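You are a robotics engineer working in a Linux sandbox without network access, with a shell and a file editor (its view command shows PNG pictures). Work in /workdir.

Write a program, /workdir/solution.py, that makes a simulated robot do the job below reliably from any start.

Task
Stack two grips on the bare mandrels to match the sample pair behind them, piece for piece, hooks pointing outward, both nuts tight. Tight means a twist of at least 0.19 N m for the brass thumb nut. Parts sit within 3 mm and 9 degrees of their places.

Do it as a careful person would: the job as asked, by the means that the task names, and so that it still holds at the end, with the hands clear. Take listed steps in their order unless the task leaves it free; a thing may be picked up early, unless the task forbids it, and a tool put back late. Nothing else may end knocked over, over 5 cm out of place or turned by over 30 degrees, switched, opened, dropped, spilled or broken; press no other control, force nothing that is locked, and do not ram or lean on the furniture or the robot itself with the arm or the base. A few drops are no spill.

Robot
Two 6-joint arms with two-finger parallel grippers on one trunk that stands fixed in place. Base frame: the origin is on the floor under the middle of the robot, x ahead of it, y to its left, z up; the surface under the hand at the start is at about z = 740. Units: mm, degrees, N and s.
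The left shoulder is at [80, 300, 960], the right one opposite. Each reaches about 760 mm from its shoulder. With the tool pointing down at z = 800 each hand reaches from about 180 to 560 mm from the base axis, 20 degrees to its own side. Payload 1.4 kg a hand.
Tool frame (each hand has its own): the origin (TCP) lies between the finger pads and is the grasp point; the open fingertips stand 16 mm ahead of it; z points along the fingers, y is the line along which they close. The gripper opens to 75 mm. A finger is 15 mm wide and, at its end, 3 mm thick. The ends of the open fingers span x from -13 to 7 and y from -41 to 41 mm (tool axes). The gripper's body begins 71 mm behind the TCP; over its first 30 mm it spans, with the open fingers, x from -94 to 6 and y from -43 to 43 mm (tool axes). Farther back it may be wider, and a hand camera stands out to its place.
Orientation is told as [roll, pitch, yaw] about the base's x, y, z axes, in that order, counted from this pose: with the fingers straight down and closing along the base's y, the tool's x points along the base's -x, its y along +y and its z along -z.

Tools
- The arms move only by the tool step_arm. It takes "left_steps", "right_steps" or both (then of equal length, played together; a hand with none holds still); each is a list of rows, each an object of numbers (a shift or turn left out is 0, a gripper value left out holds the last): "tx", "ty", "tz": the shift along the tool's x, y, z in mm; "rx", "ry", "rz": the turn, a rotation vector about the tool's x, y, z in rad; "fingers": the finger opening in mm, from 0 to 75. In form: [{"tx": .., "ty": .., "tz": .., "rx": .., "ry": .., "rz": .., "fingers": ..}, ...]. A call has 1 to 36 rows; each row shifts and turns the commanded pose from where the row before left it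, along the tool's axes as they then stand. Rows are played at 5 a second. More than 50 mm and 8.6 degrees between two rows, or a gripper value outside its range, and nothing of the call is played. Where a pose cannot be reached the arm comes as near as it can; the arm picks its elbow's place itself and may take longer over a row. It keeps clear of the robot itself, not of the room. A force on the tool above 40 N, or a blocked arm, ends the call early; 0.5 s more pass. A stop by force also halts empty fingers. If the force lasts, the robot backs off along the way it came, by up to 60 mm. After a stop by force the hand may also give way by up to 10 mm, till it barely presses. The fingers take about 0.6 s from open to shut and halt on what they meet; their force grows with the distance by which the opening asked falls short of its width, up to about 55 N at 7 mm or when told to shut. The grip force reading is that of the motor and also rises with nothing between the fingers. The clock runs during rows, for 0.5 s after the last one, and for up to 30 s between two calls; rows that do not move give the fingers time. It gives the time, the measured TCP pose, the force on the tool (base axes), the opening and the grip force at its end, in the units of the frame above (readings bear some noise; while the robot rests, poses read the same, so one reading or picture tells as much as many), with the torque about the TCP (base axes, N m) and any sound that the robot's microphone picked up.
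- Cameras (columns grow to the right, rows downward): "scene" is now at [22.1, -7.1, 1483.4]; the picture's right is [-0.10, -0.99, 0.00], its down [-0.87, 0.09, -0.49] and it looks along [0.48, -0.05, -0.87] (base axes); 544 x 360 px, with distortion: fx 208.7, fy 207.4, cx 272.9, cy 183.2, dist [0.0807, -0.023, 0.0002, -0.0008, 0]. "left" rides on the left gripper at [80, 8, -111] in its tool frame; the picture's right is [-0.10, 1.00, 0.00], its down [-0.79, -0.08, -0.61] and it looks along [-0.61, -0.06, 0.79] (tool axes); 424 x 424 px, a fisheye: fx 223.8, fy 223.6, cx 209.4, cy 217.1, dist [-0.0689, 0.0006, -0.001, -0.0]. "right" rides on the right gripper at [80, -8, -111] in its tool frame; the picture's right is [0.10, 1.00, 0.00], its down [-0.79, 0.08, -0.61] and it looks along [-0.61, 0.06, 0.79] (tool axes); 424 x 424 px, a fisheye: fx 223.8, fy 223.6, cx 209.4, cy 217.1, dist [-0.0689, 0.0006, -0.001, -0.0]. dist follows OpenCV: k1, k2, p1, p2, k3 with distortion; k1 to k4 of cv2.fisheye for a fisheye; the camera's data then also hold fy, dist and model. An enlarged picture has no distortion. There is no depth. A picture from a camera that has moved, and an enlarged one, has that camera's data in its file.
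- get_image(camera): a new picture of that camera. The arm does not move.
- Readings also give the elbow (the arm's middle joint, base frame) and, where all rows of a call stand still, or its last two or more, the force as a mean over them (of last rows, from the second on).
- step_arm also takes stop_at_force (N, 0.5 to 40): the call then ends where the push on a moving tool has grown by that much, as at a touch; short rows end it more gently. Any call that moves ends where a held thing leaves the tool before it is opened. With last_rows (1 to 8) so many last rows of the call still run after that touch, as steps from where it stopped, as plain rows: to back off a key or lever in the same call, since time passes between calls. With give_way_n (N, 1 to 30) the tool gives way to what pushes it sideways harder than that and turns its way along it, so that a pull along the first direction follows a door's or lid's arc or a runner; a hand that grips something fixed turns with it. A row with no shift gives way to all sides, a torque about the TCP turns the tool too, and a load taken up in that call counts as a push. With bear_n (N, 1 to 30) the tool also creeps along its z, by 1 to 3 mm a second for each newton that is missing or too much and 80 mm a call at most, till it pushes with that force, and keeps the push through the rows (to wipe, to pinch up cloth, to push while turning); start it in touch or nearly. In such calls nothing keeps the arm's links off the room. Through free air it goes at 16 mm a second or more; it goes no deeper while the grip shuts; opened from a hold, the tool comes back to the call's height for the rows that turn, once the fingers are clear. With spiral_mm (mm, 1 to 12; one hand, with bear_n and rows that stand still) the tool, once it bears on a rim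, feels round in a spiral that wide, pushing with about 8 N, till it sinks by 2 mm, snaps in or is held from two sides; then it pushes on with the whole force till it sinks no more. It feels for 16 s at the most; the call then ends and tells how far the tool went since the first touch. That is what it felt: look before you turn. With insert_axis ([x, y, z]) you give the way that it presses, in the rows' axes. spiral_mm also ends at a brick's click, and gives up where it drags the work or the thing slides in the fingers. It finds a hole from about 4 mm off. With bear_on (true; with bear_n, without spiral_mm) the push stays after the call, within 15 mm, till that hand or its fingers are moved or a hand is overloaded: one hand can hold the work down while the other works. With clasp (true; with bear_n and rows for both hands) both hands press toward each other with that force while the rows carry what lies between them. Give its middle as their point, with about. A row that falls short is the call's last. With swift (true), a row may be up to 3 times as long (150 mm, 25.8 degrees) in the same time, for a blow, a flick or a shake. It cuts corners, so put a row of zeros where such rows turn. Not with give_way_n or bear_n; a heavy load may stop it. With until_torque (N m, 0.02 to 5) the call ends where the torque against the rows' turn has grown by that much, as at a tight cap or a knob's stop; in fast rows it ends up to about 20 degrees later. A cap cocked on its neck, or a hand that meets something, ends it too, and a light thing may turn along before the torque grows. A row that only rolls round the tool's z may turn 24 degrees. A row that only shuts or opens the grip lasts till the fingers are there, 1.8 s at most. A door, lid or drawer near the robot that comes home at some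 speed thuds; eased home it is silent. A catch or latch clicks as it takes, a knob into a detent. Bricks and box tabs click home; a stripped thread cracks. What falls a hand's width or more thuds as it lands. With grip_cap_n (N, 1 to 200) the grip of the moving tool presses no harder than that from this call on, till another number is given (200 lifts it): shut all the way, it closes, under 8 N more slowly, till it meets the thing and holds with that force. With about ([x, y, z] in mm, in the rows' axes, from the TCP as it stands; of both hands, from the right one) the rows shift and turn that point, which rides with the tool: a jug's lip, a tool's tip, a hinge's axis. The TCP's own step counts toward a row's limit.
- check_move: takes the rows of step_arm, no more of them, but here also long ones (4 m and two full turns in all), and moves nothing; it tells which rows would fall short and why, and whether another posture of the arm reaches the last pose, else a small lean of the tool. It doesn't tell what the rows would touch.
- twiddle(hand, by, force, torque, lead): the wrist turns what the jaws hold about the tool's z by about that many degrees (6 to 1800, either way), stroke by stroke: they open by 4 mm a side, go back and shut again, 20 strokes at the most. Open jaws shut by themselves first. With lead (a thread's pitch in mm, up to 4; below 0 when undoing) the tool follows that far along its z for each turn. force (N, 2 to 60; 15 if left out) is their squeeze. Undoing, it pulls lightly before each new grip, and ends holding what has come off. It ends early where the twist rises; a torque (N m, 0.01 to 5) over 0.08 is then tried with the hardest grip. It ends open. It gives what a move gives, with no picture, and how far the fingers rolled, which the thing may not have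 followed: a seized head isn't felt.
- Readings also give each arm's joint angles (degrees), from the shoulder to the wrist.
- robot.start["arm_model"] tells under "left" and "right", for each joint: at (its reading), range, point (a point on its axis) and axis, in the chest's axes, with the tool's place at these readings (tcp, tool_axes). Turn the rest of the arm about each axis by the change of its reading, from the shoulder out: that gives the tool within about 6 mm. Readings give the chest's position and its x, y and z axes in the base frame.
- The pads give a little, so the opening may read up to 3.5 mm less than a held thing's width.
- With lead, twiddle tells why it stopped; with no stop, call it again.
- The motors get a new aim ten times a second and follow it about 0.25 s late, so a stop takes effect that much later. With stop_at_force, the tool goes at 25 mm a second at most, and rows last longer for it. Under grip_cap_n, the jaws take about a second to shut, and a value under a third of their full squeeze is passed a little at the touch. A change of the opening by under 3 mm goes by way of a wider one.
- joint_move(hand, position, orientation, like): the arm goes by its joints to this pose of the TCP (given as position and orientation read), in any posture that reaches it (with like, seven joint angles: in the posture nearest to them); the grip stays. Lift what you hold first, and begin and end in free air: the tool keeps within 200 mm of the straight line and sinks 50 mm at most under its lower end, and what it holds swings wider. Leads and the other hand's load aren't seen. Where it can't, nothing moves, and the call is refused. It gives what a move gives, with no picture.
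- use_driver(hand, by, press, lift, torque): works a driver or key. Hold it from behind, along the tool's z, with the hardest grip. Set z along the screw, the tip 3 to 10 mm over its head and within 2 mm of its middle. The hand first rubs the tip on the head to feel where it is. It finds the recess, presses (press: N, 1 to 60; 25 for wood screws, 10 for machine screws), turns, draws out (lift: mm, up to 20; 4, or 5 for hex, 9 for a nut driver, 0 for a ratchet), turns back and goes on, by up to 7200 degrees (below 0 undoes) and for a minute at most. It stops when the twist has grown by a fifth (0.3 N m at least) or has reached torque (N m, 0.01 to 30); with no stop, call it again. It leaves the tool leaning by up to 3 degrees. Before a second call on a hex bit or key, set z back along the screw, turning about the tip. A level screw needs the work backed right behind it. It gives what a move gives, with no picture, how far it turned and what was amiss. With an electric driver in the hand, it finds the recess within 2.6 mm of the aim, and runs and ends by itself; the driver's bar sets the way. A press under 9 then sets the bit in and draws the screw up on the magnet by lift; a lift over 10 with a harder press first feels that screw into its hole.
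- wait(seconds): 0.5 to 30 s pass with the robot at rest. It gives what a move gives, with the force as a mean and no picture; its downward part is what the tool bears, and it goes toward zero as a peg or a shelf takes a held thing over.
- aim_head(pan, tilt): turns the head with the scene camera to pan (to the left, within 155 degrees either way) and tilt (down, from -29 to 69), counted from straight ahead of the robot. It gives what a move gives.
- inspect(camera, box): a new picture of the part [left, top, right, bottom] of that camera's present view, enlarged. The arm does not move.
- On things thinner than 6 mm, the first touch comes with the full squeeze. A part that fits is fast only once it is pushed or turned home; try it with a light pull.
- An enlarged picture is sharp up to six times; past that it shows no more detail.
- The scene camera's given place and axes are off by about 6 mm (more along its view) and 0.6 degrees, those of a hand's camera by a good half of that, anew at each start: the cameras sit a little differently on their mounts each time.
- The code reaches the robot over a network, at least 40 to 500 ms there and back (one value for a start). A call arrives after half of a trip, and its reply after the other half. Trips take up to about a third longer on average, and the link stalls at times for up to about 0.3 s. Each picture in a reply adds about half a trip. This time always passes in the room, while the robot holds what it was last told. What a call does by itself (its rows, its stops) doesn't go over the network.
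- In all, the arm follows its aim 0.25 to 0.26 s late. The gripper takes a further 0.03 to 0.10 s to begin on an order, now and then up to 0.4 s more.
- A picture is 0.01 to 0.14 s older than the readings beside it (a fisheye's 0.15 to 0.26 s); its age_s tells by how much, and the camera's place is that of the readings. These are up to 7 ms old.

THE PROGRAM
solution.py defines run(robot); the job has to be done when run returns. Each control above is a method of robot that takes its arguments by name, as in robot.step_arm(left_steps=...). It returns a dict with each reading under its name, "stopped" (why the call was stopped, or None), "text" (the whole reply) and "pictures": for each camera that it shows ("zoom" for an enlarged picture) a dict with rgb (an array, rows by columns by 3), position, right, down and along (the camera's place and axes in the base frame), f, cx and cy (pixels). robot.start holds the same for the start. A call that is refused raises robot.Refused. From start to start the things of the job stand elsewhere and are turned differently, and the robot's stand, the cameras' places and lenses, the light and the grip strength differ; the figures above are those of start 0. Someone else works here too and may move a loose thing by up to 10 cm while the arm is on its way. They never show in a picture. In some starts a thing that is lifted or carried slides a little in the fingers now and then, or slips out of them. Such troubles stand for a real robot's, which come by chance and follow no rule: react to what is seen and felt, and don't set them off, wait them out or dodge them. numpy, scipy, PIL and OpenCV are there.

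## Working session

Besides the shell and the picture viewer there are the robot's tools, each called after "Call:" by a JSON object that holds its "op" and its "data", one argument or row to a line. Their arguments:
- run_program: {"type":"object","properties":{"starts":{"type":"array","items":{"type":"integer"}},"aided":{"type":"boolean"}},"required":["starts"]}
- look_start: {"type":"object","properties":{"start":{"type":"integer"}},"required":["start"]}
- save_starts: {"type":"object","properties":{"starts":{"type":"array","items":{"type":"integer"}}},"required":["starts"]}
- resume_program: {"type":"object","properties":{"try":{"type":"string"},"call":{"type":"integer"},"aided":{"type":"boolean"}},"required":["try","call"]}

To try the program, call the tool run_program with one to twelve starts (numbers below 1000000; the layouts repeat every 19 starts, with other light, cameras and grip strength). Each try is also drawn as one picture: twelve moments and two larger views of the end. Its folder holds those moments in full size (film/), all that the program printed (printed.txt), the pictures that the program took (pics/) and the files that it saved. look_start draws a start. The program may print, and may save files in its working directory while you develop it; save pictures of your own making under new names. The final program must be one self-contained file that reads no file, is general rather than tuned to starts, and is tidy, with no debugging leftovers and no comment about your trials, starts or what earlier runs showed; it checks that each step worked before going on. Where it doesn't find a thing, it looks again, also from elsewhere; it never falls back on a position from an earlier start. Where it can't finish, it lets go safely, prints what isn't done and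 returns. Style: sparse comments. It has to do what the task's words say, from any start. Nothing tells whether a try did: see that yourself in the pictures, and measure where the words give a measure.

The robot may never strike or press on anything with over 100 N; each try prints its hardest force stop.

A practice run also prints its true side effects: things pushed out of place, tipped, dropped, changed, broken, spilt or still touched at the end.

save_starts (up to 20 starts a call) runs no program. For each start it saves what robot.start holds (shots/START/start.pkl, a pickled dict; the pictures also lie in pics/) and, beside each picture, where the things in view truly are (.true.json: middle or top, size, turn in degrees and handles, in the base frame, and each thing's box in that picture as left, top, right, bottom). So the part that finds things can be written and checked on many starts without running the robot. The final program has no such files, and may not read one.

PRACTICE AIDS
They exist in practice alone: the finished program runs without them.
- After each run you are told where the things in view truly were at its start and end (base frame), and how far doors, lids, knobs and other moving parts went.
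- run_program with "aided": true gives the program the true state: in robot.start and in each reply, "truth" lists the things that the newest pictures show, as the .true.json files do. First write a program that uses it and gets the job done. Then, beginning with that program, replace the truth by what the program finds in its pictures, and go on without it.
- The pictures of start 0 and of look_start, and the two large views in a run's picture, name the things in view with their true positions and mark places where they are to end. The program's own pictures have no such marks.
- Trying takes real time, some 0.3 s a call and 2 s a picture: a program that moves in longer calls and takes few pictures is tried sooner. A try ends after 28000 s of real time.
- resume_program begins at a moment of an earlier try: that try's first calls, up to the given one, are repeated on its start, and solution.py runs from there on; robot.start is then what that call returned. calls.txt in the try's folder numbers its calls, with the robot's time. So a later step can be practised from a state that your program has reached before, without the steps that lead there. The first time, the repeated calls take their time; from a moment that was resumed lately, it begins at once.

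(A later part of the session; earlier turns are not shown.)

Call:
{"op": "run_program", "data": {
  "starts": [126,127,128,129,130,131,132,133,134,135,136,137],
  "aided": false
}}

```text
start 126: the program ran to its end; ended at 1846 s after 1070 calls; force stops 0; side effects: none; picture: runs/056_start126/film.png
truly, at the start (base frame, mm): brass ferrule middle [376.0, 9.0, 748.0], turned -68.0 degrees; black horn ring middle [418.0, -143.0, 744.0], turned -164.0 degrees; white bone ring middle [578.0, 72.0, 744.0], turned -170.0 degrees; dark grip block middle [342.0, -230.0, 760.0], turned -179.0 degrees; white bone ring middle [430.0, -325.0, 744.0], turned 113.0 degrees; black horn ring middle [393.0, 444.0, 744.0], turned -30.0 degrees; dark hooked pommel middle [311.0, 73.0, 756.0], turned 77.0 degrees; brass end ring middle [716.0, -270.0, 744.0], turned -118.0 degrees; steel ferrule middle [595.0, 218.0, 748.0], turned 74.0 degrees; red resin ring middle [525.0, -278.0, 744.0], turned -143.0 degrees; pale grip block middle [448.0, 335.0, 754.0], turned -132.0 degrees; black horn ring middle [401.0, -454.0, 744.0], turned 175.0 degrees; pale grip block middle [314.0, 328.0, 754.0], turned 31.0 degrees; red resin ring middle [421.0, -74.0, 744.0], turned -62.0 degrees; pale hooked pommel middle [491.0, 178.0, 756.0], turned 51.0 degrees; brass thumb nut middle [421.0, -221.0, 746.0], turned -97.0 degrees
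truly, at the end (base frame, mm): brass ferrule middle [495.0, 60.0, 764.0], turned -90.0 degrees; black horn ring middle [495.0, 60.0, 840.0], turned -90.0 degrees; white bone ring middle [495.0, 60.0, 832.0], turned 90.0 degrees; dark grip block middle [495.0, 60.0, 808.0], turned -91.0 degrees; white bone ring middle [495.0, 61.0, 784.0], turned -90.0 degrees; black horn ring middle [495.0, 60.0, 776.0], turned -90.0 degrees; dark hooked pommel middle [495.0, 72.0, 860.0], turned 90.0 degrees; brass end ring middle [494.0, 61.0, 880.0], turned -91.0 degrees; steel ferrule middle [495.0, -60.0, 764.0], turned 90.0 degrees; red resin ring middle [495.0, -60.0, 776.0], turned -91.0 degrees; pale grip block middle [495.0, -60.0, 794.0], turned 90.0 degrees; black horn ring middle [495.0, -60.0, 812.0], turned -90.0 degrees; pale grip block middle [495.0, -60.0, 830.0], turned -89.0 degrees; red resin ring middle [495.0, -60.0, 848.0], turned -90.0 degrees; pale hooked pommel middle [496.0, -72.0, 868.0], turned -87.0 degrees; brass thumb nut middle [495.0, -60.0, 890.0], turned -88.0 degrees
Trouble: the white ring is not where it was.
Trouble: the right arm stopped: stopped in row 5 (right hand): the held thing left the tool; the commanded pose is now the measured one.

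start 127: the program ran to its end; ended at 1889 s after 1013 calls; force stops 0; side effects: none; picture: runs/056_start127/film.png
truly, at the start (base frame, mm): brass ferrule middle [649.0, 405.0, 748.0], turned 123.0 degrees; black horn ring middle [443.0, -155.0, 744.0], turned 172.0 degrees; white bone ring middle [426.0, 356.0, 744.0], turned -10.0 degrees; dark grip block middle [626.0, -88.0, 760.0], turned 2.0 degrees; white bone ring middle [498.0, -475.0, 744.0], turned 61.0 degrees; black horn ring middle [460.0, 218.0, 744.0], turned -116.0 degrees; dark hooked pommel middle [509.0, 435.0, 756.0], turned -55.0 degrees; brass end ring middle [777.0, -189.0, 744.0], turned -53.0 degrees; steel ferrule middle [406.0, 254.0, 748.0], turned 1.0 degrees; red resin ring middle [472.0, -284.0, 744.0], turned 48.0 degrees; pale grip block middle [469.0, 283.0, 754.0], turned 145.0 degrees; black horn ring middle [381.0, 54.0, 744.0], turned 106.0 degrees; pale grip block middle [540.0, 172.0, 754.0], turned 119.0 degrees; red resin ring middle [350.0, -262.0, 744.0], turned -59.0 degrees; pale hooked pommel middle [604.0, 281.0, 756.0], turned 165.0 degrees; brass thumb nut middle [633.0, -263.0, 746.0], turned -2.0 degrees
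truly, at the end (base frame, mm): brass ferrule middle [495.0, 60.0, 764.0], turned 90.0 degrees; black horn ring middle [495.0, 60.0, 840.0], turned 89.0 degrees; white bone ring middle [495.0, 60.0, 784.0], turned -90.0 degrees; dark grip block middle [495.0, 60.0, 808.0], turned -90.0 degrees; white bone ring middle [495.0, 60.0, 832.0], turned 89.0 degrees; black horn ring middle [495.0, 60.0, 776.0], turned 87.0 degrees; dark hooked pommel middle [495.0, 72.0, 860.0], turned 90.0 degrees; brass end ring middle [495.0, 61.0, 880.0], turned -91.0 degrees; steel ferrule middle [495.0, -60.0, 764.0], turned -90.0 degrees; red resin ring middle [495.0, -60.0, 776.0], turned 90.0 degrees; pale grip block middle [495.0, -60.0, 794.0], turned 89.0 degrees; black horn ring middle [495.0, -60.0, 812.0], turned 90.0 degrees; pale grip block middle [495.0, -60.0, 830.0], turned 90.0 degrees; red resin ring middle [495.0, -60.0, 848.0], turned 90.0 degrees; pale hooked pommel middle [495.0, -72.0, 868.0], turned -90.0 degrees; brass thumb nut middle [495.0, 60.0, 890.0], turned -60.0 degrees
Trouble: the pale pommel is not where it was.
Trouble: the brass ring is not where it was.
Trouble: the brass ring is not where it was.
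The left grip is stacked and tight, but could not be seen to match the sample.

start 128: the program ran to its end; ended at 1670 s after 916 calls; force stops 0; side effects: none; picture: runs/056_start128/film.png
truly, at the start (base frame, mm): brass ferrule middle [388.0, 285.0, 748.0], turned 166.0 degrees; black horn ring middle [387.0, -74.0, 744.0], turned 37.0 degrees; white bone ring middle [609.0, 101.0, 744.0], turned -157.0 degrees; dark grip block middle [376.0, -252.0, 760.0], turned 131.0 degrees; white bone ring middle [335.0, -152.0, 744.0], turned -118.0 degrees; black horn ring middle [534.0, 515.0, 744.0], turned -104.0 degrees; dark hooked pommel middle [610.0, -97.0, 756.0], turned -141.0 degrees; brass end ring middle [547.0, 134.0, 744.0], turned -117.0 degrees; steel ferrule middle [374.0, 78.0, 748.0], turned -71.0 degrees; red resin ring middle [485.0, -88.0, 744.0], turned 68.0 degrees; pale grip block middle [353.0, 437.0, 754.0], turned 82.0 degrees; black horn ring middle [477.0, -237.0, 744.0], turned 29.0 degrees; pale grip block middle [741.0, 249.0, 754.0], turned 117.0 degrees; red resin ring middle [507.0, -410.0, 744.0], turned 60.0 degrees; pale hooked pommel middle [514.0, 363.0, 756.0], turned -101.0 degrees; brass thumb nut middle [634.0, -251.0, 746.0], turned -92.0 degrees
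truly, at the end (base frame, mm): brass ferrule middle [495.0, 110.0, 764.0], turned 90.0 degrees; black horn ring middle [495.0, 110.0, 840.0], turned -90.0 degrees; white bone ring middle [495.0, 110.0, 832.0], turned 90.0 degrees; dark grip block middle [495.0, 110.0, 808.0], turned 90.0 degrees; white bone ring middle [495.0, 110.0, 784.0], turned -90.0 degrees; black horn ring middle [495.0, 110.0, 776.0], turned 90.0 degrees; dark hooked pommel middle [495.0, 122.0, 860.0], turned 90.0 degrees; brass end ring middle [495.0, 110.0, 880.0], turned 89.0 degrees; steel ferrule middle [495.0, -10.0, 764.0], turned -90.0 degrees; red resin ring middle [495.0, -10.0, 848.0], turned 89.0 degrees; pale grip block middle [495.0, -10.0, 794.0], turned -90.0 degrees; black horn ring middle [495.0, -10.0, 812.0], turned 90.0 degrees; pale grip block middle [495.0, -10.0, 830.0], turned 91.0 degrees; red resin ring middle [495.0, -10.0, 776.0], turned 89.0 degrees; pale hooked pommel middle [495.0, -22.0, 868.0], turned -87.0 degrees; brass thumb nut middle [495.0, 110.0, 890.0], turned -165.0 degrees

start 129: the program ran to its end; ended at 1720 s after 1003 calls; force stops 0; side effects: none; picture: runs/056_start129/film.png
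truly, at the start (base frame, mm): brass ferrule middle [435.0, 409.0, 748.0], turned -97.0 degrees; black horn ring middle [644.0, -56.0, 744.0], turned -123.0 degrees; white bone ring middle [554.0, -258.0, 744.0], turned -95.0 degrees; dark grip block middle [450.0, -291.0, 760.0], turned -178.0 degrees; white bone ring middle [350.0, -100.0, 744.0], turned 105.0 degrees; black horn ring middle [295.0, 152.0, 744.0], turned -40.0 degrees; dark hooked pommel middle [502.0, 158.0, 756.0], turned -28.0 degrees; brass end ring middle [515.0, -367.0, 744.0], turned 9.0 degrees; steel ferrule middle [503.0, 254.0, 748.0], turned 108.0 degrees; red resin ring middle [301.0, -396.0, 744.0], turned 164.0 degrees; pale grip block middle [375.0, 123.0, 754.0], turned -44.0 degrees; black horn ring middle [596.0, -173.0, 744.0], turned -60.0 degrees; pale grip block middle [411.0, -44.0, 754.0], turned -127.0 degrees; red resin ring middle [383.0, -255.0, 744.0], turned 21.0 degrees; pale hooked pommel middle [431.0, 347.0, 756.0], turned -170.0 degrees; brass thumb nut middle [700.0, -344.0, 746.0], turned -85.0 degrees
truly, at the end (base frame, mm): brass ferrule middle [495.0, 10.0, 764.0], turned 89.0 degrees; black horn ring middle [495.0, 10.0, 840.0], turned 88.0 degrees; white bone ring middle [495.0, 11.0, 832.0], turned -91.0 degrees; dark grip block middle [495.0, 10.0, 808.0], turned -91.0 degrees; white bone ring middle [495.0, 11.0, 784.0], turned 89.0 degrees; black horn ring middle [495.0, -110.0, 812.0], turned -90.0 degrees; dark hooked pommel middle [495.0, 23.0, 860.0], turned 89.0 degrees; brass end ring middle [494.0, 9.0, 880.0], turned 88.0 degrees; steel ferrule middle [495.0, -110.0, 764.0], turned 90.0 degrees; red resin ring middle [495.0, -110.0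, 848.0], turned -91.0 degrees; pale grip block middle [495.0, -110.0, 830.0], turned -90.0 degrees; black horn ring middle [495.0, 10.0, 776.0], turned -90.0 degrees; pale grip block middle [495.0, -110.0, 794.0], turned -91.0 degrees; red resin ring middle [495.0, -110.0, 776.0], turned 90.0 degrees; pale hooked pommel middle [495.0, -122.0, 868.0], turned -90.0 degrees; brass thumb nut middle [495.0, 10.0, 890.0], turned -84.0 degrees

start 130: the program ran to its end; ended at 1585 s after 869 calls; force stops 0; side effects: none; picture: runs/056_start130/film.png
truly, at the start (base frame, mm): brass ferrule middle [542.0, 451.0, 748.0], turned -128.0 degrees; black horn ring middle [417.0, 194.0, 744.0], turned 139.0 degrees; white bone ring middle [618.0, 24.0, 744.0], turned 108.0 degrees; dark grip block middle [388.0, -39.0, 760.0], turned 38.0 degrees; white bone ring middle [602.0, -265.0, 744.0], turned 146.0 degrees; black horn ring middle [400.0, 285.0, 744.0], turned -35.0 degrees; dark hooked pommel middle [376.0, 553.0, 756.0], turned 178.0 degrees; brass end ring middle [493.0, -148.0, 744.0], turned -161.0 degrees; steel ferrule middle [413.0, 106.0, 748.0], turned 108.0 degrees; red resin ring middle [512.0, -68.0, 744.0], turned -101.0 degrees; pale grip block middle [334.0, 355.0, 754.0], turned 143.0 degrees; black horn ring middle [346.0, 104.0, 744.0], turned 44.0 degrees; pale grip block middle [546.0, 283.0, 754.0], turned -173.0 degrees; red resin ring middle [307.0, -91.0, 744.0], turned -39.0 degrees; pale hooked pommel middle [489.0, 360.0, 756.0], turned -89.0 degrees; brass thumb nut middle [382.0, -282.0, 746.0], turned -97.0 degrees
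truly, at the end (base frame, mm): brass ferrule middle [495.0, 160.0, 764.0], turned 90.0 degrees; black horn ring middle [495.0, 160.0, 840.0], turned 90.0 degrees; white bone ring middle [495.0, 160.0, 832.0], turned 89.0 degrees; dark grip block middle [495.0, 160.0, 808.0], turned -90.0 degrees; white bone ring middle [495.0, 160.0, 784.0], turned -89.0 degrees; black horn ring middle [495.0, 160.0, 776.0], turned -90.0 degrees; dark hooked pommel middle [495.0, 172.0, 860.0], turned 90.0 degrees; brass end ring middle [495.0, 159.0, 880.0], turned -90.0 degrees; steel ferrule middle [495.0, 40.0, 764.0], turned 88.0 degrees; red resin ring middle [495.0, 40.0, 776.0], turned -90.0 degrees; pale grip block middle [495.0, 40.0, 830.0], turned 89.0 degrees; black horn ring middle [495.0, 40.0, 812.0], turned 90.0 degrees; pale grip block middle [495.0, 40.0, 794.0], turned 90.0 degrees; red resin ring middle [495.0, 40.0, 848.0], turned -91.0 degrees; pale hooked pommel middle [495.0, 28.0, 868.0], turned -90.0 degrees; brass thumb nut middle [495.0, 40.0, 890.0], turned -44.0 degrees
Trouble: the brass ring is not where it was.

start 131: the program ran to its end; ended at 1653 s after 966 calls; force stops 1, the hardest at 40 N; side effects: none; picture: runs/056_start131/film.png
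truly, at the start (base frame, mm): brass ferrule middle [270.0, 164.0, 748.0], turned -7.0 degrees; black horn ring middle [631.0, 158.0, 744.0], turned 161.0 degrees; white bone ring middle [564.0, 22.0, 744.0], turned -14.0 degrees; dark grip block middle [596.0, -333.0, 760.0], turned 31.0 degrees; white bone ring middle [403.0, -56.0, 744.0], turned 52.0 degrees; black horn ring middle [707.0, 226.0, 744.0], turned 97.0 degrees; dark hooked pommel middle [555.0, 138.0, 756.0], turned 83.0 degrees; brass end ring middle [720.0, -226.0, 744.0], turned 155.0 degrees; steel ferrule middle [449.0, 390.0, 748.0], turned -144.0 degrees; red resin ring middle [518.0, -119.0, 744.0], turned -70.0 degrees; pale grip block middle [465.0, 482.0, 754.0], turned 81.0 degrees; black horn ring middle [294.0, -196.0, 744.0], turned 163.0 degrees; pale grip block middle [560.0, 328.0, 754.0], turned -63.0 degrees; red resin ring middle [456.0, -196.0, 744.0], turned -29.0 degrees; pale hooked pommel middle [573.0, 243.0, 756.0], turned -132.0 degrees; brass thumb nut middle [575.0, -238.0, 746.0], turned -61.0 degrees
truly, at the end (base frame, mm): brass ferrule middle [495.0, 110.0, 764.0], turned -90.0 degrees; black horn ring middle [495.0, -10.0, 812.0], turned 90.0 degrees; white bone ring middle [495.0, 110.0, 832.0], turned -90.0 degrees; dark grip block middle [495.0, 110.0, 808.0], turned 90.0 degrees; white bone ring middle [495.0, 110.0, 784.0], turned 89.0 degrees; black horn ring middle [495.0, 110.0, 840.0], turned -90.0 degrees; dark hooked pommel middle [495.0, 122.0, 860.0], turned 90.0 degrees; brass end ring middle [494.0, 110.0, 880.0], turned -90.0 degrees; steel ferrule middle [495.0, -10.0, 764.0], turned 90.0 degrees; red resin ring middle [495.0, -10.0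, 848.0], turned -90.0 degrees; pale grip block middle [495.0, -10.0, 794.0], turned -90.0 degrees; black horn ring middle [495.0, 110.0, 776.0], turned -90.0 degrees; pale grip block middle [495.0, -10.0, 830.0], turned -90.0 degrees; red resin ring middle [495.0, -9.0, 776.0], turned 90.0 degrees; pale hooked pommel middle [495.0, -22.0, 868.0], turned -89.0 degrees; brass thumb nut middle [495.0, 110.0, 890.0], turned -150.0 degrees
Trouble: the left arm stopped: stopped in row 3 (left hand): the force on the tool passed its limit at 40 N (the readings are from after the stop); the commanded pose is now the measured one.

start 132: the program ran to its end; ended at 1681 s after 925 calls; force stops 0; side effects: none; picture: runs/056_start132/film.png
truly, at the start (base frame, mm): brass ferrule middle [710.0, 229.0, 748.0], turned -144.0 degrees; black horn ring middle [270.0, -413.0, 744.0], turned -129.0 degrees; white bone ring middle [531.0, 225.0, 744.0], turned -61.0 degrees; dark grip block middle [601.0, -125.0, 760.0], turned 141.0 degrees; white bone ring middle [377.0, -222.0, 744.0], turned -104.0 degrees; black horn ring middle [405.0, 153.0, 744.0], turned 141.0 degrees; dark hooked pommel middle [290.0, 290.0, 756.0], turned -102.0 degrees; brass end ring middle [460.0, -235.0, 744.0], turned -173.0 degrees; steel ferrule middle [468.0, 321.0, 748.0], turned -114.0 degrees; red resin ring middle [418.0, -143.0, 744.0], turned -172.0 degrees; pale grip block middle [583.0, 132.0, 754.0], turned -178.0 degrees; black horn ring middle [537.0, -489.0, 744.0], turned -52.0 degrees; pale grip block middle [391.0, 28.0, 754.0], turned 40.0 degrees; red resin ring middle [618.0, 73.0, 744.0], turned -58.0 degrees; pale hooked pommel middle [564.0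, -45.0, 756.0], turned -56.0 degrees; brass thumb nut middle [466.0, -349.0, 746.0], turned 36.0 degrees
truly, at the end (base frame, mm): brass ferrule middle [495.0, 10.0, 764.0], turned 90.0 degrees; black horn ring middle [495.0, 10.0, 840.0], turned -90.0 degrees; white bone ring middle [495.0, 10.0, 784.0], turned -89.0 degrees; dark grip block middle [495.0, 10.0, 808.0], turned -89.0 degrees; white bone ring middle [495.0, 10.0, 832.0], turned -89.0 degrees; black horn ring middle [495.0, 10.0, 776.0], turned 90.0 degrees; dark hooked pommel middle [495.0, 22.0, 860.0], turned 90.0 degrees; brass end ring middle [495.0, 9.0, 880.0], turned -90.0 degrees; steel ferrule middle [495.0, -110.0, 764.0], turned 90.0 degrees; red resin ring middle [495.0, -110.0, 776.0], turned -90.0 degrees; pale grip block middle [495.0, -110.0, 830.0], turned 91.0 degrees; black horn ring middle [495.0, -110.0, 812.0], turned 90.0 degrees; pale grip block middle [495.0, -110.0, 794.0], turned 91.0 degrees; red resin ring middle [495.0, -110.0, 848.0], turned -90.0 degrees; pale hooked pommel middle [495.0, -123.0, 868.0], turned -91.0 degrees; brass thumb nut middle [495.0, 10.0, 890.0], turned -8.0 degrees
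Trouble: the steel ferrule is not where it was.

start 133: the program ran to its end; ended at 1695 s after 927 calls; force stops 0; side effects: none; picture: runs/056_start133/film.png
truly, at the start (base frame, mm): brass ferrule middle [578.0, 15.0, 748.0], turned 123.0 degrees; black horn ring middle [673.0, -214.0, 744.0], turned -156.0 degrees; white bone ring middle [550.0, -107.0, 744.0], turned 37.0 degrees; dark grip block middle [399.0, -75.0, 760.0], turned 84.0 degrees; white bone ring middle [345.0, -464.0, 744.0], turned 78.0 degrees; black horn ring middle [292.0, 237.0, 744.0], turned -147.0 degrees; dark hooked pommel middle [396.0, 93.0, 756.0], turned -99.0 degrees; brass end ring middle [334.0, -386.0, 744.0], turned -64.0 degrees; steel ferrule middle [450.0, 367.0, 748.0], turned -29.0 degrees; red resin ring middle [566.0, -249.0, 744.0], turned 13.0 degrees; pale grip block middle [557.0, 262.0, 754.0], turned -148.0 degrees; black horn ring middle [429.0, -176.0, 744.0], turned 177.0 degrees; pale grip block middle [355.0, -4.0, 754.0], turned 156.0 degrees; red resin ring middle [308.0, -294.0, 744.0], turned 115.0 degrees; pale hooked pommel middle [560.0, 380.0, 756.0], turned 64.0 degrees; brass thumb nut middle [438.0, -340.0, 746.0], turned 30.0 degrees
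truly, at the end (base frame, mm): brass ferrule middle [495.0, 60.0, 764.0], turned 90.0 degrees; black horn ring middle [495.0, -60.0, 812.0], turned -91.0 degrees; white bone ring middle [495.0, 60.0, 784.0], turned 87.0 degrees; dark grip block middle [495.0, 60.0, 808.0], turned 91.0 degrees; white bone ring middle [495.0, 60.0, 832.0], turned -90.0 degrees; black horn ring middle [495.0, 60.0, 840.0], turned 90.0 degrees; dark hooked pommel middle [495.0, 72.0, 860.0], turned 90.0 degrees; brass end ring middle [495.0, 61.0, 880.0], turned -90.0 degrees; steel ferrule middle [495.0, -60.0, 764.0], turned 90.0 degrees; red resin ring middle [495.0, -60.0, 776.0], turned 89.0 degrees; pale grip block middle [495.0, -60.0, 830.0], turned 89.0 degrees; black horn ring middle [495.0, 60.0, 776.0], turned 91.0 degrees; pale grip block middle [495.0, -60.0, 794.0], turned -91.0 degrees; red resin ring middle [495.0, -59.0, 848.0], turned -91.0 degrees; pale hooked pommel middle [495.0, -72.0, 868.0], turned -91.0 degrees; brass thumb nut middle [495.0, 60.0, 890.0], turned -42.0 degrees

start 134: the program ran to its end; ended at 1550 s after 894 calls; force stops 0; side effects: none; picture: runs/056_start134/film.png
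truly, at the start (base frame, mm): brass ferrule middle [270.0, 704.0, 748.0], turned 173.0 degrees; black horn ring middle [306.0, 244.0, 744.0], turned 35.0 degrees; white bone ring middle [583.0, 362.0, 744.0], turned -55.0 degrees; dark grip block middle [452.0, 116.0, 760.0], turned 105.0 degrees; white bone ring middle [297.0, -25.0, 744.0], turned -166.0 degrees; black horn ring middle [392.0, 578.0, 744.0], turned -92.0 degrees; dark hooked pommel middle [275.0, 471.0, 756.0], turned 80.0 degrees; brass end ring middle [497.0, -137.0, 744.0], turned -12.0 degrees; steel ferrule middle [333.0, 321.0, 748.0], turned -172.0 degrees; red resin ring middle [315.0, 99.0, 744.0], turned 42.0 degrees; pale grip block middle [473.0, 464.0, 754.0], turned 3.0 degrees; black horn ring middle [554.0, 248.0, 744.0], turned -39.0 degrees; pale grip block middle [504.0, 368.0, 754.0], turned -92.0 degrees; red resin ring middle [662.0, 105.0, 744.0], turned 80.0 degrees; pale hooked pommel middle [461.0, 619.0, 756.0], turned 145.0 degrees; brass thumb nut middle [394.0, 71.0, 746.0], turned -91.0 degrees
truly, at the end (base frame, mm): brass ferrule middle [445.0, 360.0, 764.0], turned -90.0 degrees; black horn ring middle [445.0, 360.0, 776.0], turned 90.0 degrees; white bone ring middle [445.0, 360.0, 784.0], turned 89.0 degrees; dark grip block middle [445.0, 360.0, 808.0], turned -90.0 degrees; white bone ring middle [445.0, 360.0, 832.0], turned -90.0 degrees; black horn ring middle [445.0, 240.0, 812.0], turned 89.0 degrees; dark hooked pommel middle [445.0, 372.0, 860.0], turned 89.0 degrees; brass end ring middle [446.0, 360.0, 880.0], turned -90.0 degrees; steel ferrule middle [445.0, 240.0, 764.0], turned 89.0 degrees; red resin ring middle [445.0, 240.0, 776.0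], turned -90.0 degrees; pale grip block middle [445.0, 240.0, 830.0], turned -90.0 degrees; black horn ring middle [445.0, 360.0, 840.0], turned 90.0 degrees; pale grip block middle [445.0, 240.0, 794.0], turned -90.0 degrees; red resin ring middle [445.0, 240.0, 848.0], turned 90.0 degrees; pale hooked pommel middle [445.0, 228.0, 868.0], turned -90.0 degrees; brass thumb nut middle [445.0, 360.0, 890.0], turned 93.0 degrees
The left grip is stacked and tight, but could not be seen to match the sample.

start 135: the program ran to its end; ended at 1508 s after 927 calls; force stops 0; side effects: none; picture: runs/056_start135/film.png
truly, at the start (base frame, mm): brass ferrule middle [494.0, -150.0, 748.0], turned 10.0 degrees; black horn ring middle [595.0, -192.0, 744.0], turned 175.0 degrees; white bone ring middle [487.0, 175.0, 744.0], turned -179.0 degrees; dark grip block middle [413.0, 8.0, 760.0], turned 10.0 degrees; white bone ring middle [650.0, -128.0, 744.0], turned 69.0 degrees; black horn ring middle [476.0, 335.0, 744.0], turned -24.0 degrees; dark hooked pommel middle [358.0, 270.0, 756.0], turned -157.0 degrees; brass end ring middle [634.0, -387.0, 744.0], turned 97.0 degrees; steel ferrule middle [351.0, -4.0, 748.0], turned -73.0 degrees; red resin ring middle [600.0, 22.0, 744.0], turned -95.0 degrees; pale grip block middle [530.0, 254.0, 754.0], turned -19.0 degrees; black horn ring middle [315.0, -231.0, 744.0], turned -107.0 degrees; pale grip block middle [575.0, -62.0, 754.0], turned -177.0 degrees; red resin ring middle [299.0, -114.0, 744.0], turned 179.0 degrees; pale hooked pommel middle [561.0, 177.0, 756.0], turned -115.0 degrees; brass thumb nut middle [415.0, -385.0, 746.0], turned -103.0 degrees
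truly, at the end (base frame, mm): brass ferrule middle [495.0, 60.0, 764.0], turned 90.0 degrees; black horn ring middle [495.0, -59.0, 812.0], turned -90.0 degrees; white bone ring middle [495.0, 60.0, 784.0], turned 90.0 degrees; dark grip block middle [495.0, 61.0, 808.0], turned -91.0 degrees; white bone ring middle [495.0, 60.0, 832.0], turned 90.0 degrees; black horn ring middle [495.0, 60.0, 776.0], turned -90.0 degrees; dark hooked pommel middle [495.0, 72.0, 860.0], turned 90.0 degrees; brass end ring middle [496.0, 60.0, 880.0], turned 89.0 degrees; steel ferrule middle [495.0, -60.0, 764.0], turned -89.0 degrees; red resin ring middle [495.0, -60.0, 848.0], turned -90.0 degrees; pale grip block middle [495.0, -59.0, 830.0], turned -90.0 degrees; black horn ring middle [495.0, 60.0, 840.0], turned -90.0 degrees; pale grip block middle [495.0, -60.0, 794.0], turned -90.0 degrees; red resin ring middle [495.0, -60.0, 776.0], turned -90.0 degrees; pale hooked pommel middle [496.0, -72.0, 868.0], turned -88.0 degrees; brass thumb nut middle [495.0, 60.0, 890.0], turned -145.0 degrees

start 136: the program ran to its end; ended at 1860 s after 1023 calls; force stops 0; side effects: none; picture: runs/056_start136/film.png
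truly, at the start (base frame, mm): brass ferrule middle [480.0, 327.0, 748.0], turned -134.0 degrees; black horn ring middle [598.0, -328.0, 744.0], turned -4.0 degrees; white bone ring middle [287.0, 253.0, 744.0], turned -46.0 degrees; dark grip block middle [311.0, -324.0, 760.0], turned -66.0 degrees; white bone ring middle [260.0, -137.0, 744.0], turned -91.0 degrees; black horn ring middle [491.0, 394.0, 744.0], turned 149.0 degrees; dark hooked pommel middle [355.0, 148.0, 756.0], turned -78.0 degrees; brass end ring middle [702.0, -253.0, 744.0], turned 25.0 degrees; steel ferrule middle [626.0, 348.0, 748.0], turned -33.0 degrees; red resin ring middle [386.0, 17.0, 744.0], turned 23.0 degrees; pale grip block middle [557.0, 325.0, 754.0], turned 101.0 degrees; black horn ring middle [607.0, -96.0, 744.0], turned -43.0 degrees; pale grip block middle [640.0, 235.0, 754.0], turned 53.0 degrees; red resin ring middle [585.0, 34.0, 744.0], turned -46.0 degrees; pale hooked pommel middle [559.0, 158.0, 756.0], turned 43.0 degrees; brass thumb nut middle [508.0, -199.0, 746.0], turned -52.0 degrees
truly, at the end (base frame, mm): brass ferrule middle [495.0, 110.0, 764.0], turned 91.0 degrees; black horn ring middle [495.0, -10.0, 812.0], turned 90.0 degrees; white bone ring middle [495.0, 110.0, 832.0], turned -90.0 degrees; dark grip block middle [495.0, 110.0, 808.0], turned 90.0 degrees; white bone ring middle [495.0, 110.0, 784.0], turned -89.0 degrees; black horn ring middle [495.0, 110.0, 776.0], turned 91.0 degrees; dark hooked pommel middle [495.0, 122.0, 860.0], turned 90.0 degrees; brass end ring middle [495.0, 109.0, 880.0], turned 90.0 degrees; steel ferrule middle [495.0, -10.0, 764.0], turned 90.0 degrees; red resin ring middle [495.0, -10.0, 776.0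], turned 90.0 degrees; pale grip block middle [495.0, -10.0, 794.0], turned 90.0 degrees; black horn ring middle [495.0, 110.0, 840.0], turned -90.0 degrees; pale grip block middle [495.0, -10.0, 830.0], turned 90.0 degrees; red resin ring middle [495.0, -10.0, 848.0], turned 89.0 degrees; pale hooked pommel middle [495.0, -22.0, 868.0], turned -90.0 degrees; brass thumb nut middle [495.0, -10.0, 890.0], turned -57.0 degrees
Trouble: the left arm stopped: stopped in row 4 (left hand): the held thing left the tool; the commanded pose is now the measured one.
Trouble: the left arm stopped: stopped in row 4 (left hand): the held thing left the tool; the commanded pose is now the measured one.

start 137: the program ran to its end; ended at 2336 s after 1092 calls; force stops 0; side effects: none; picture: runs/056_start137/film.png
truly, at the start (base frame, mm): brass ferrule middle [641.0, 139.0, 748.0], turned -162.0 degrees; black horn ring middle [597.0, -72.0, 744.0], turned -33.0 degrees; white bone ring middle [486.0, 277.0, 744.0], turned 124.0 degrees; dark grip block middle [548.0, -264.0, 760.0], turned -50.0 degrees; white bone ring middle [417.0, -9.0, 744.0], turned -11.0 degrees; black horn ring middle [570.0, 146.0, 744.0], turned -118.0 degrees; dark hooked pommel middle [357.0, 146.0, 756.0], turned 148.0 degrees; brass end ring middle [501.0, -97.0, 744.0], turned 175.0 degrees; steel ferrule middle [615.0, 507.0, 748.0], turned -14.0 degrees; red resin ring middle [550.0, 71.0, 744.0], turned -175.0 degrees; pale grip block middle [397.0, 307.0, 754.0], turned -20.0 degrees; black horn ring middle [630.0, -145.0, 744.0], turned 124.0 degrees; pale grip block middle [438.0, 199.0, 754.0], turned 3.0 degrees; red resin ring middle [336.0, -338.0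, 744.0], turned 112.0 degrees; pale hooked pommel middle [626.0, 241.0, 756.0], turned 60.0 degrees; brass thumb nut middle [538.0, -345.0, 746.0], turned -71.0 degrees
truly, at the end (base frame, mm): brass ferrule middle [495.0, 110.0, 764.0], turned 90.0 degrees; black horn ring middle [495.0, -10.0, 812.0], turned 89.0 degrees; white bone ring middle [495.0, 110.0, 784.0], turned 90.0 degrees; dark grip block middle [495.0, 110.0, 808.0], turned -92.0 degrees; white bone ring middle [495.0, 110.0, 832.0], turned -90.0 degrees; black horn ring middle [495.0, 110.0, 840.0], turned 90.0 degrees; dark hooked pommel middle [495.0, 122.0, 860.0], turned 91.0 degrees; brass end ring middle [495.0, 109.0, 880.0], turned 90.0 degrees; steel ferrule middle [495.0, -10.0, 764.0], turned 91.0 degrees; red resin ring middle [495.0, -10.0, 776.0], turned 89.0 degrees; pale grip block middle [495.0, -10.0, 794.0], turned -90.0 degrees; black horn ring middle [495.0, 110.0, 776.0], turned 90.0 degrees; pale grip block middle [495.0, -10.0, 830.0], turned -89.0 degrees; red resin ring middle [495.0, -10.0, 848.0], turned -90.0 degrees; pale hooked pommel middle [495.0, -22.0, 868.0], turned -89.0 degrees; brass thumb nut middle [495.0, -10.0, 890.0], turned -44.0 degrees
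Trouble: the black ring is not where it was.
Trouble: the dark pommel is not where it was.
```

```bash
cd /workdir; python3 endmont.py 056; cat endmont.py; echo ----; cat incid.py; for s in 126 127 131 134 136 137; do echo == $s; cat runs/056_start$s/printed.txt | cut -c1-250; done
```

```text
(1920, 990) (544, 358)
import glob,os,sys,re
from PIL import Image, ImageDraw
run=sys.argv[1]
ds=sorted(glob.glob(f'runs/{run}_start*'),key=lambda d:int(d.split('start')[1]))
W=240;H=330
M=Image.new('RGB',(W*8,H*((len(ds)+3)//4)))
for i,d in enumerate(ds):
    ps=sorted(glob.glob(d+'/pics/*_zoom.png'),key=lambda p:int(os.path.basename(p).split('_')[0]))[-2:]
    for j,p in enumerate(ps):
        im=Image.open(p).convert('RGB'); im.thumbnail((W,H))
        x,y=(i%4*2+j)*W,i//4*H
        M.paste(im,(x,y)); ImageDraw.Draw(M).text((x+3,y+3),d.split('start')[1]+' '+os.path.basename(p),fill='yellow')
M.save(f'/tmp/end_{run}.png'); print(M.size, Image.open(p).size)
----
import glob,os,sys,json
import numpy as np
from PIL import Image, ImageDraw
run=sys.argv[1]
rows=[]
for s in sys.argv[2:]:
    d=f'runs/{run}_start{s}'
    ps=sorted(glob.glob(d+'/pics/*.png'),key=lambda p:int(os.path.basename(p).split('_')[0]))
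    def head(p):
        j=json.load(open(p[:-3]+'json'))
        pos=j.get('position') or j.get('pos')
        return pos[2]>1350 and 'zoom' in p
    hs=[head(p) for p in ps]
    k=20
    while k<len(ps)-6:
        if all(hs[k:k+6]):
            rows.append((s,ps[k-5:k])); print(s,os.path.basename(ps[k])); k+=6
        else: k+=1
W=300
M=Image.new('RGB',(W*5,W*len(rows)))
for i,(s,ps) in enumerate(rows):
    for j,p in enumerate(ps):
        im=Image.open(p).convert('RGB'); im.thumbnail((W,W))
        M.paste(im,(j*W,i*W)); ImageDraw.Draw(M).text((j*W+3,i*W+3),s+' '+os.path.basename(p),fill='yellow')
M.save('/tmp/incid.png')
== 126
Trouble: the white ring is not where it was.
Trouble: the right arm stopped: stopped in row 5 (right hand): the held thing left the tool; the commanded pose is now the measured one.
== 127
Trouble: the pale pommel is not where it was.
Trouble: the brass ring is not where it was.
Trouble: the brass ring is not where it was.
The left grip is stacked and tight, but could not be seen to match the sample.
== 131
Trouble: the left arm stopped: stopped in row 3 (left hand): the force on the tool passed its limit at 40 N (the readings are from after the stop); the commanded pose is now the measured one.
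== 134
The left grip is stacked and tight, but could not be seen to match the sample.
== 136
Trouble: the left arm stopped: stopped in row 4 (left hand): the held thing left the tool; the commanded pose is now the measured one.
Trouble: the left arm stopped: stopped in row 4 (left hand): the held thing left the tool; the commanded pose is now the measured one.
== 137
Trouble: the black ring is not where it was.
Trouble: the dark pommel is not where it was.
```

View /tmp/end_056.png

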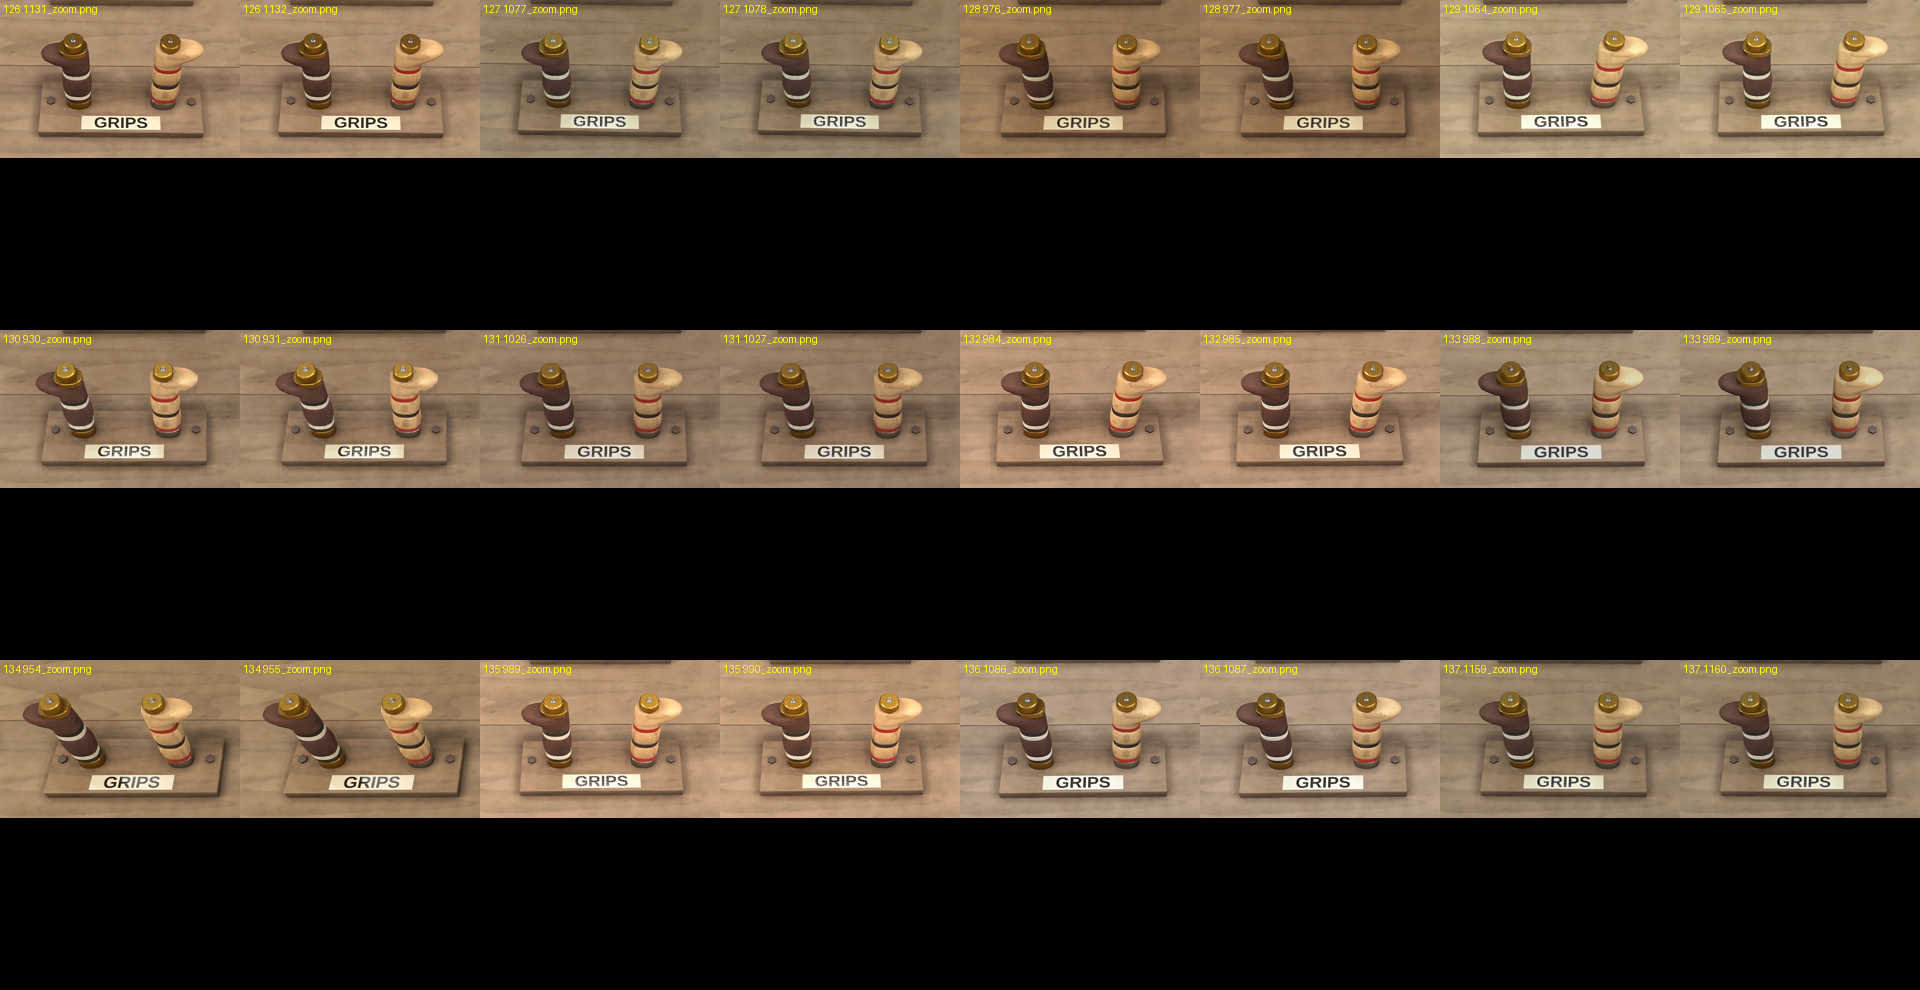

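```bash
cd /workdir; python3 incid.py 056 126 131 136; for s in 126 131 136; do echo == $s; grep -n -i -E "left the tool|passed its limit" runs/056_start$s/calls.txt | cut -c1-260; done; head -5 runs/056_start126/calls.txt | cut -c1-300; for s in $(seq 126 137); do echo -n "$s: "; grep -c -i "thud" runs/056_start$s/calls.txt; done
```

```text
126 138_zoom.png
126 385_zoom.png
131 434_zoom.png
136 878_zoom.png
136 899_zoom.png
== 126
== 131
== 136
1 0.1 s inspect
2 2.3 s joint_move
3 2.4 s inspect
4 4.9 s joint_move
5 6.0 s aim_head
126: 0
127: 0
128: 0
129: 0
130: 0
131: 0
132: 0
133: 0
134: 0
135: 0
136: 0
137: 0
```

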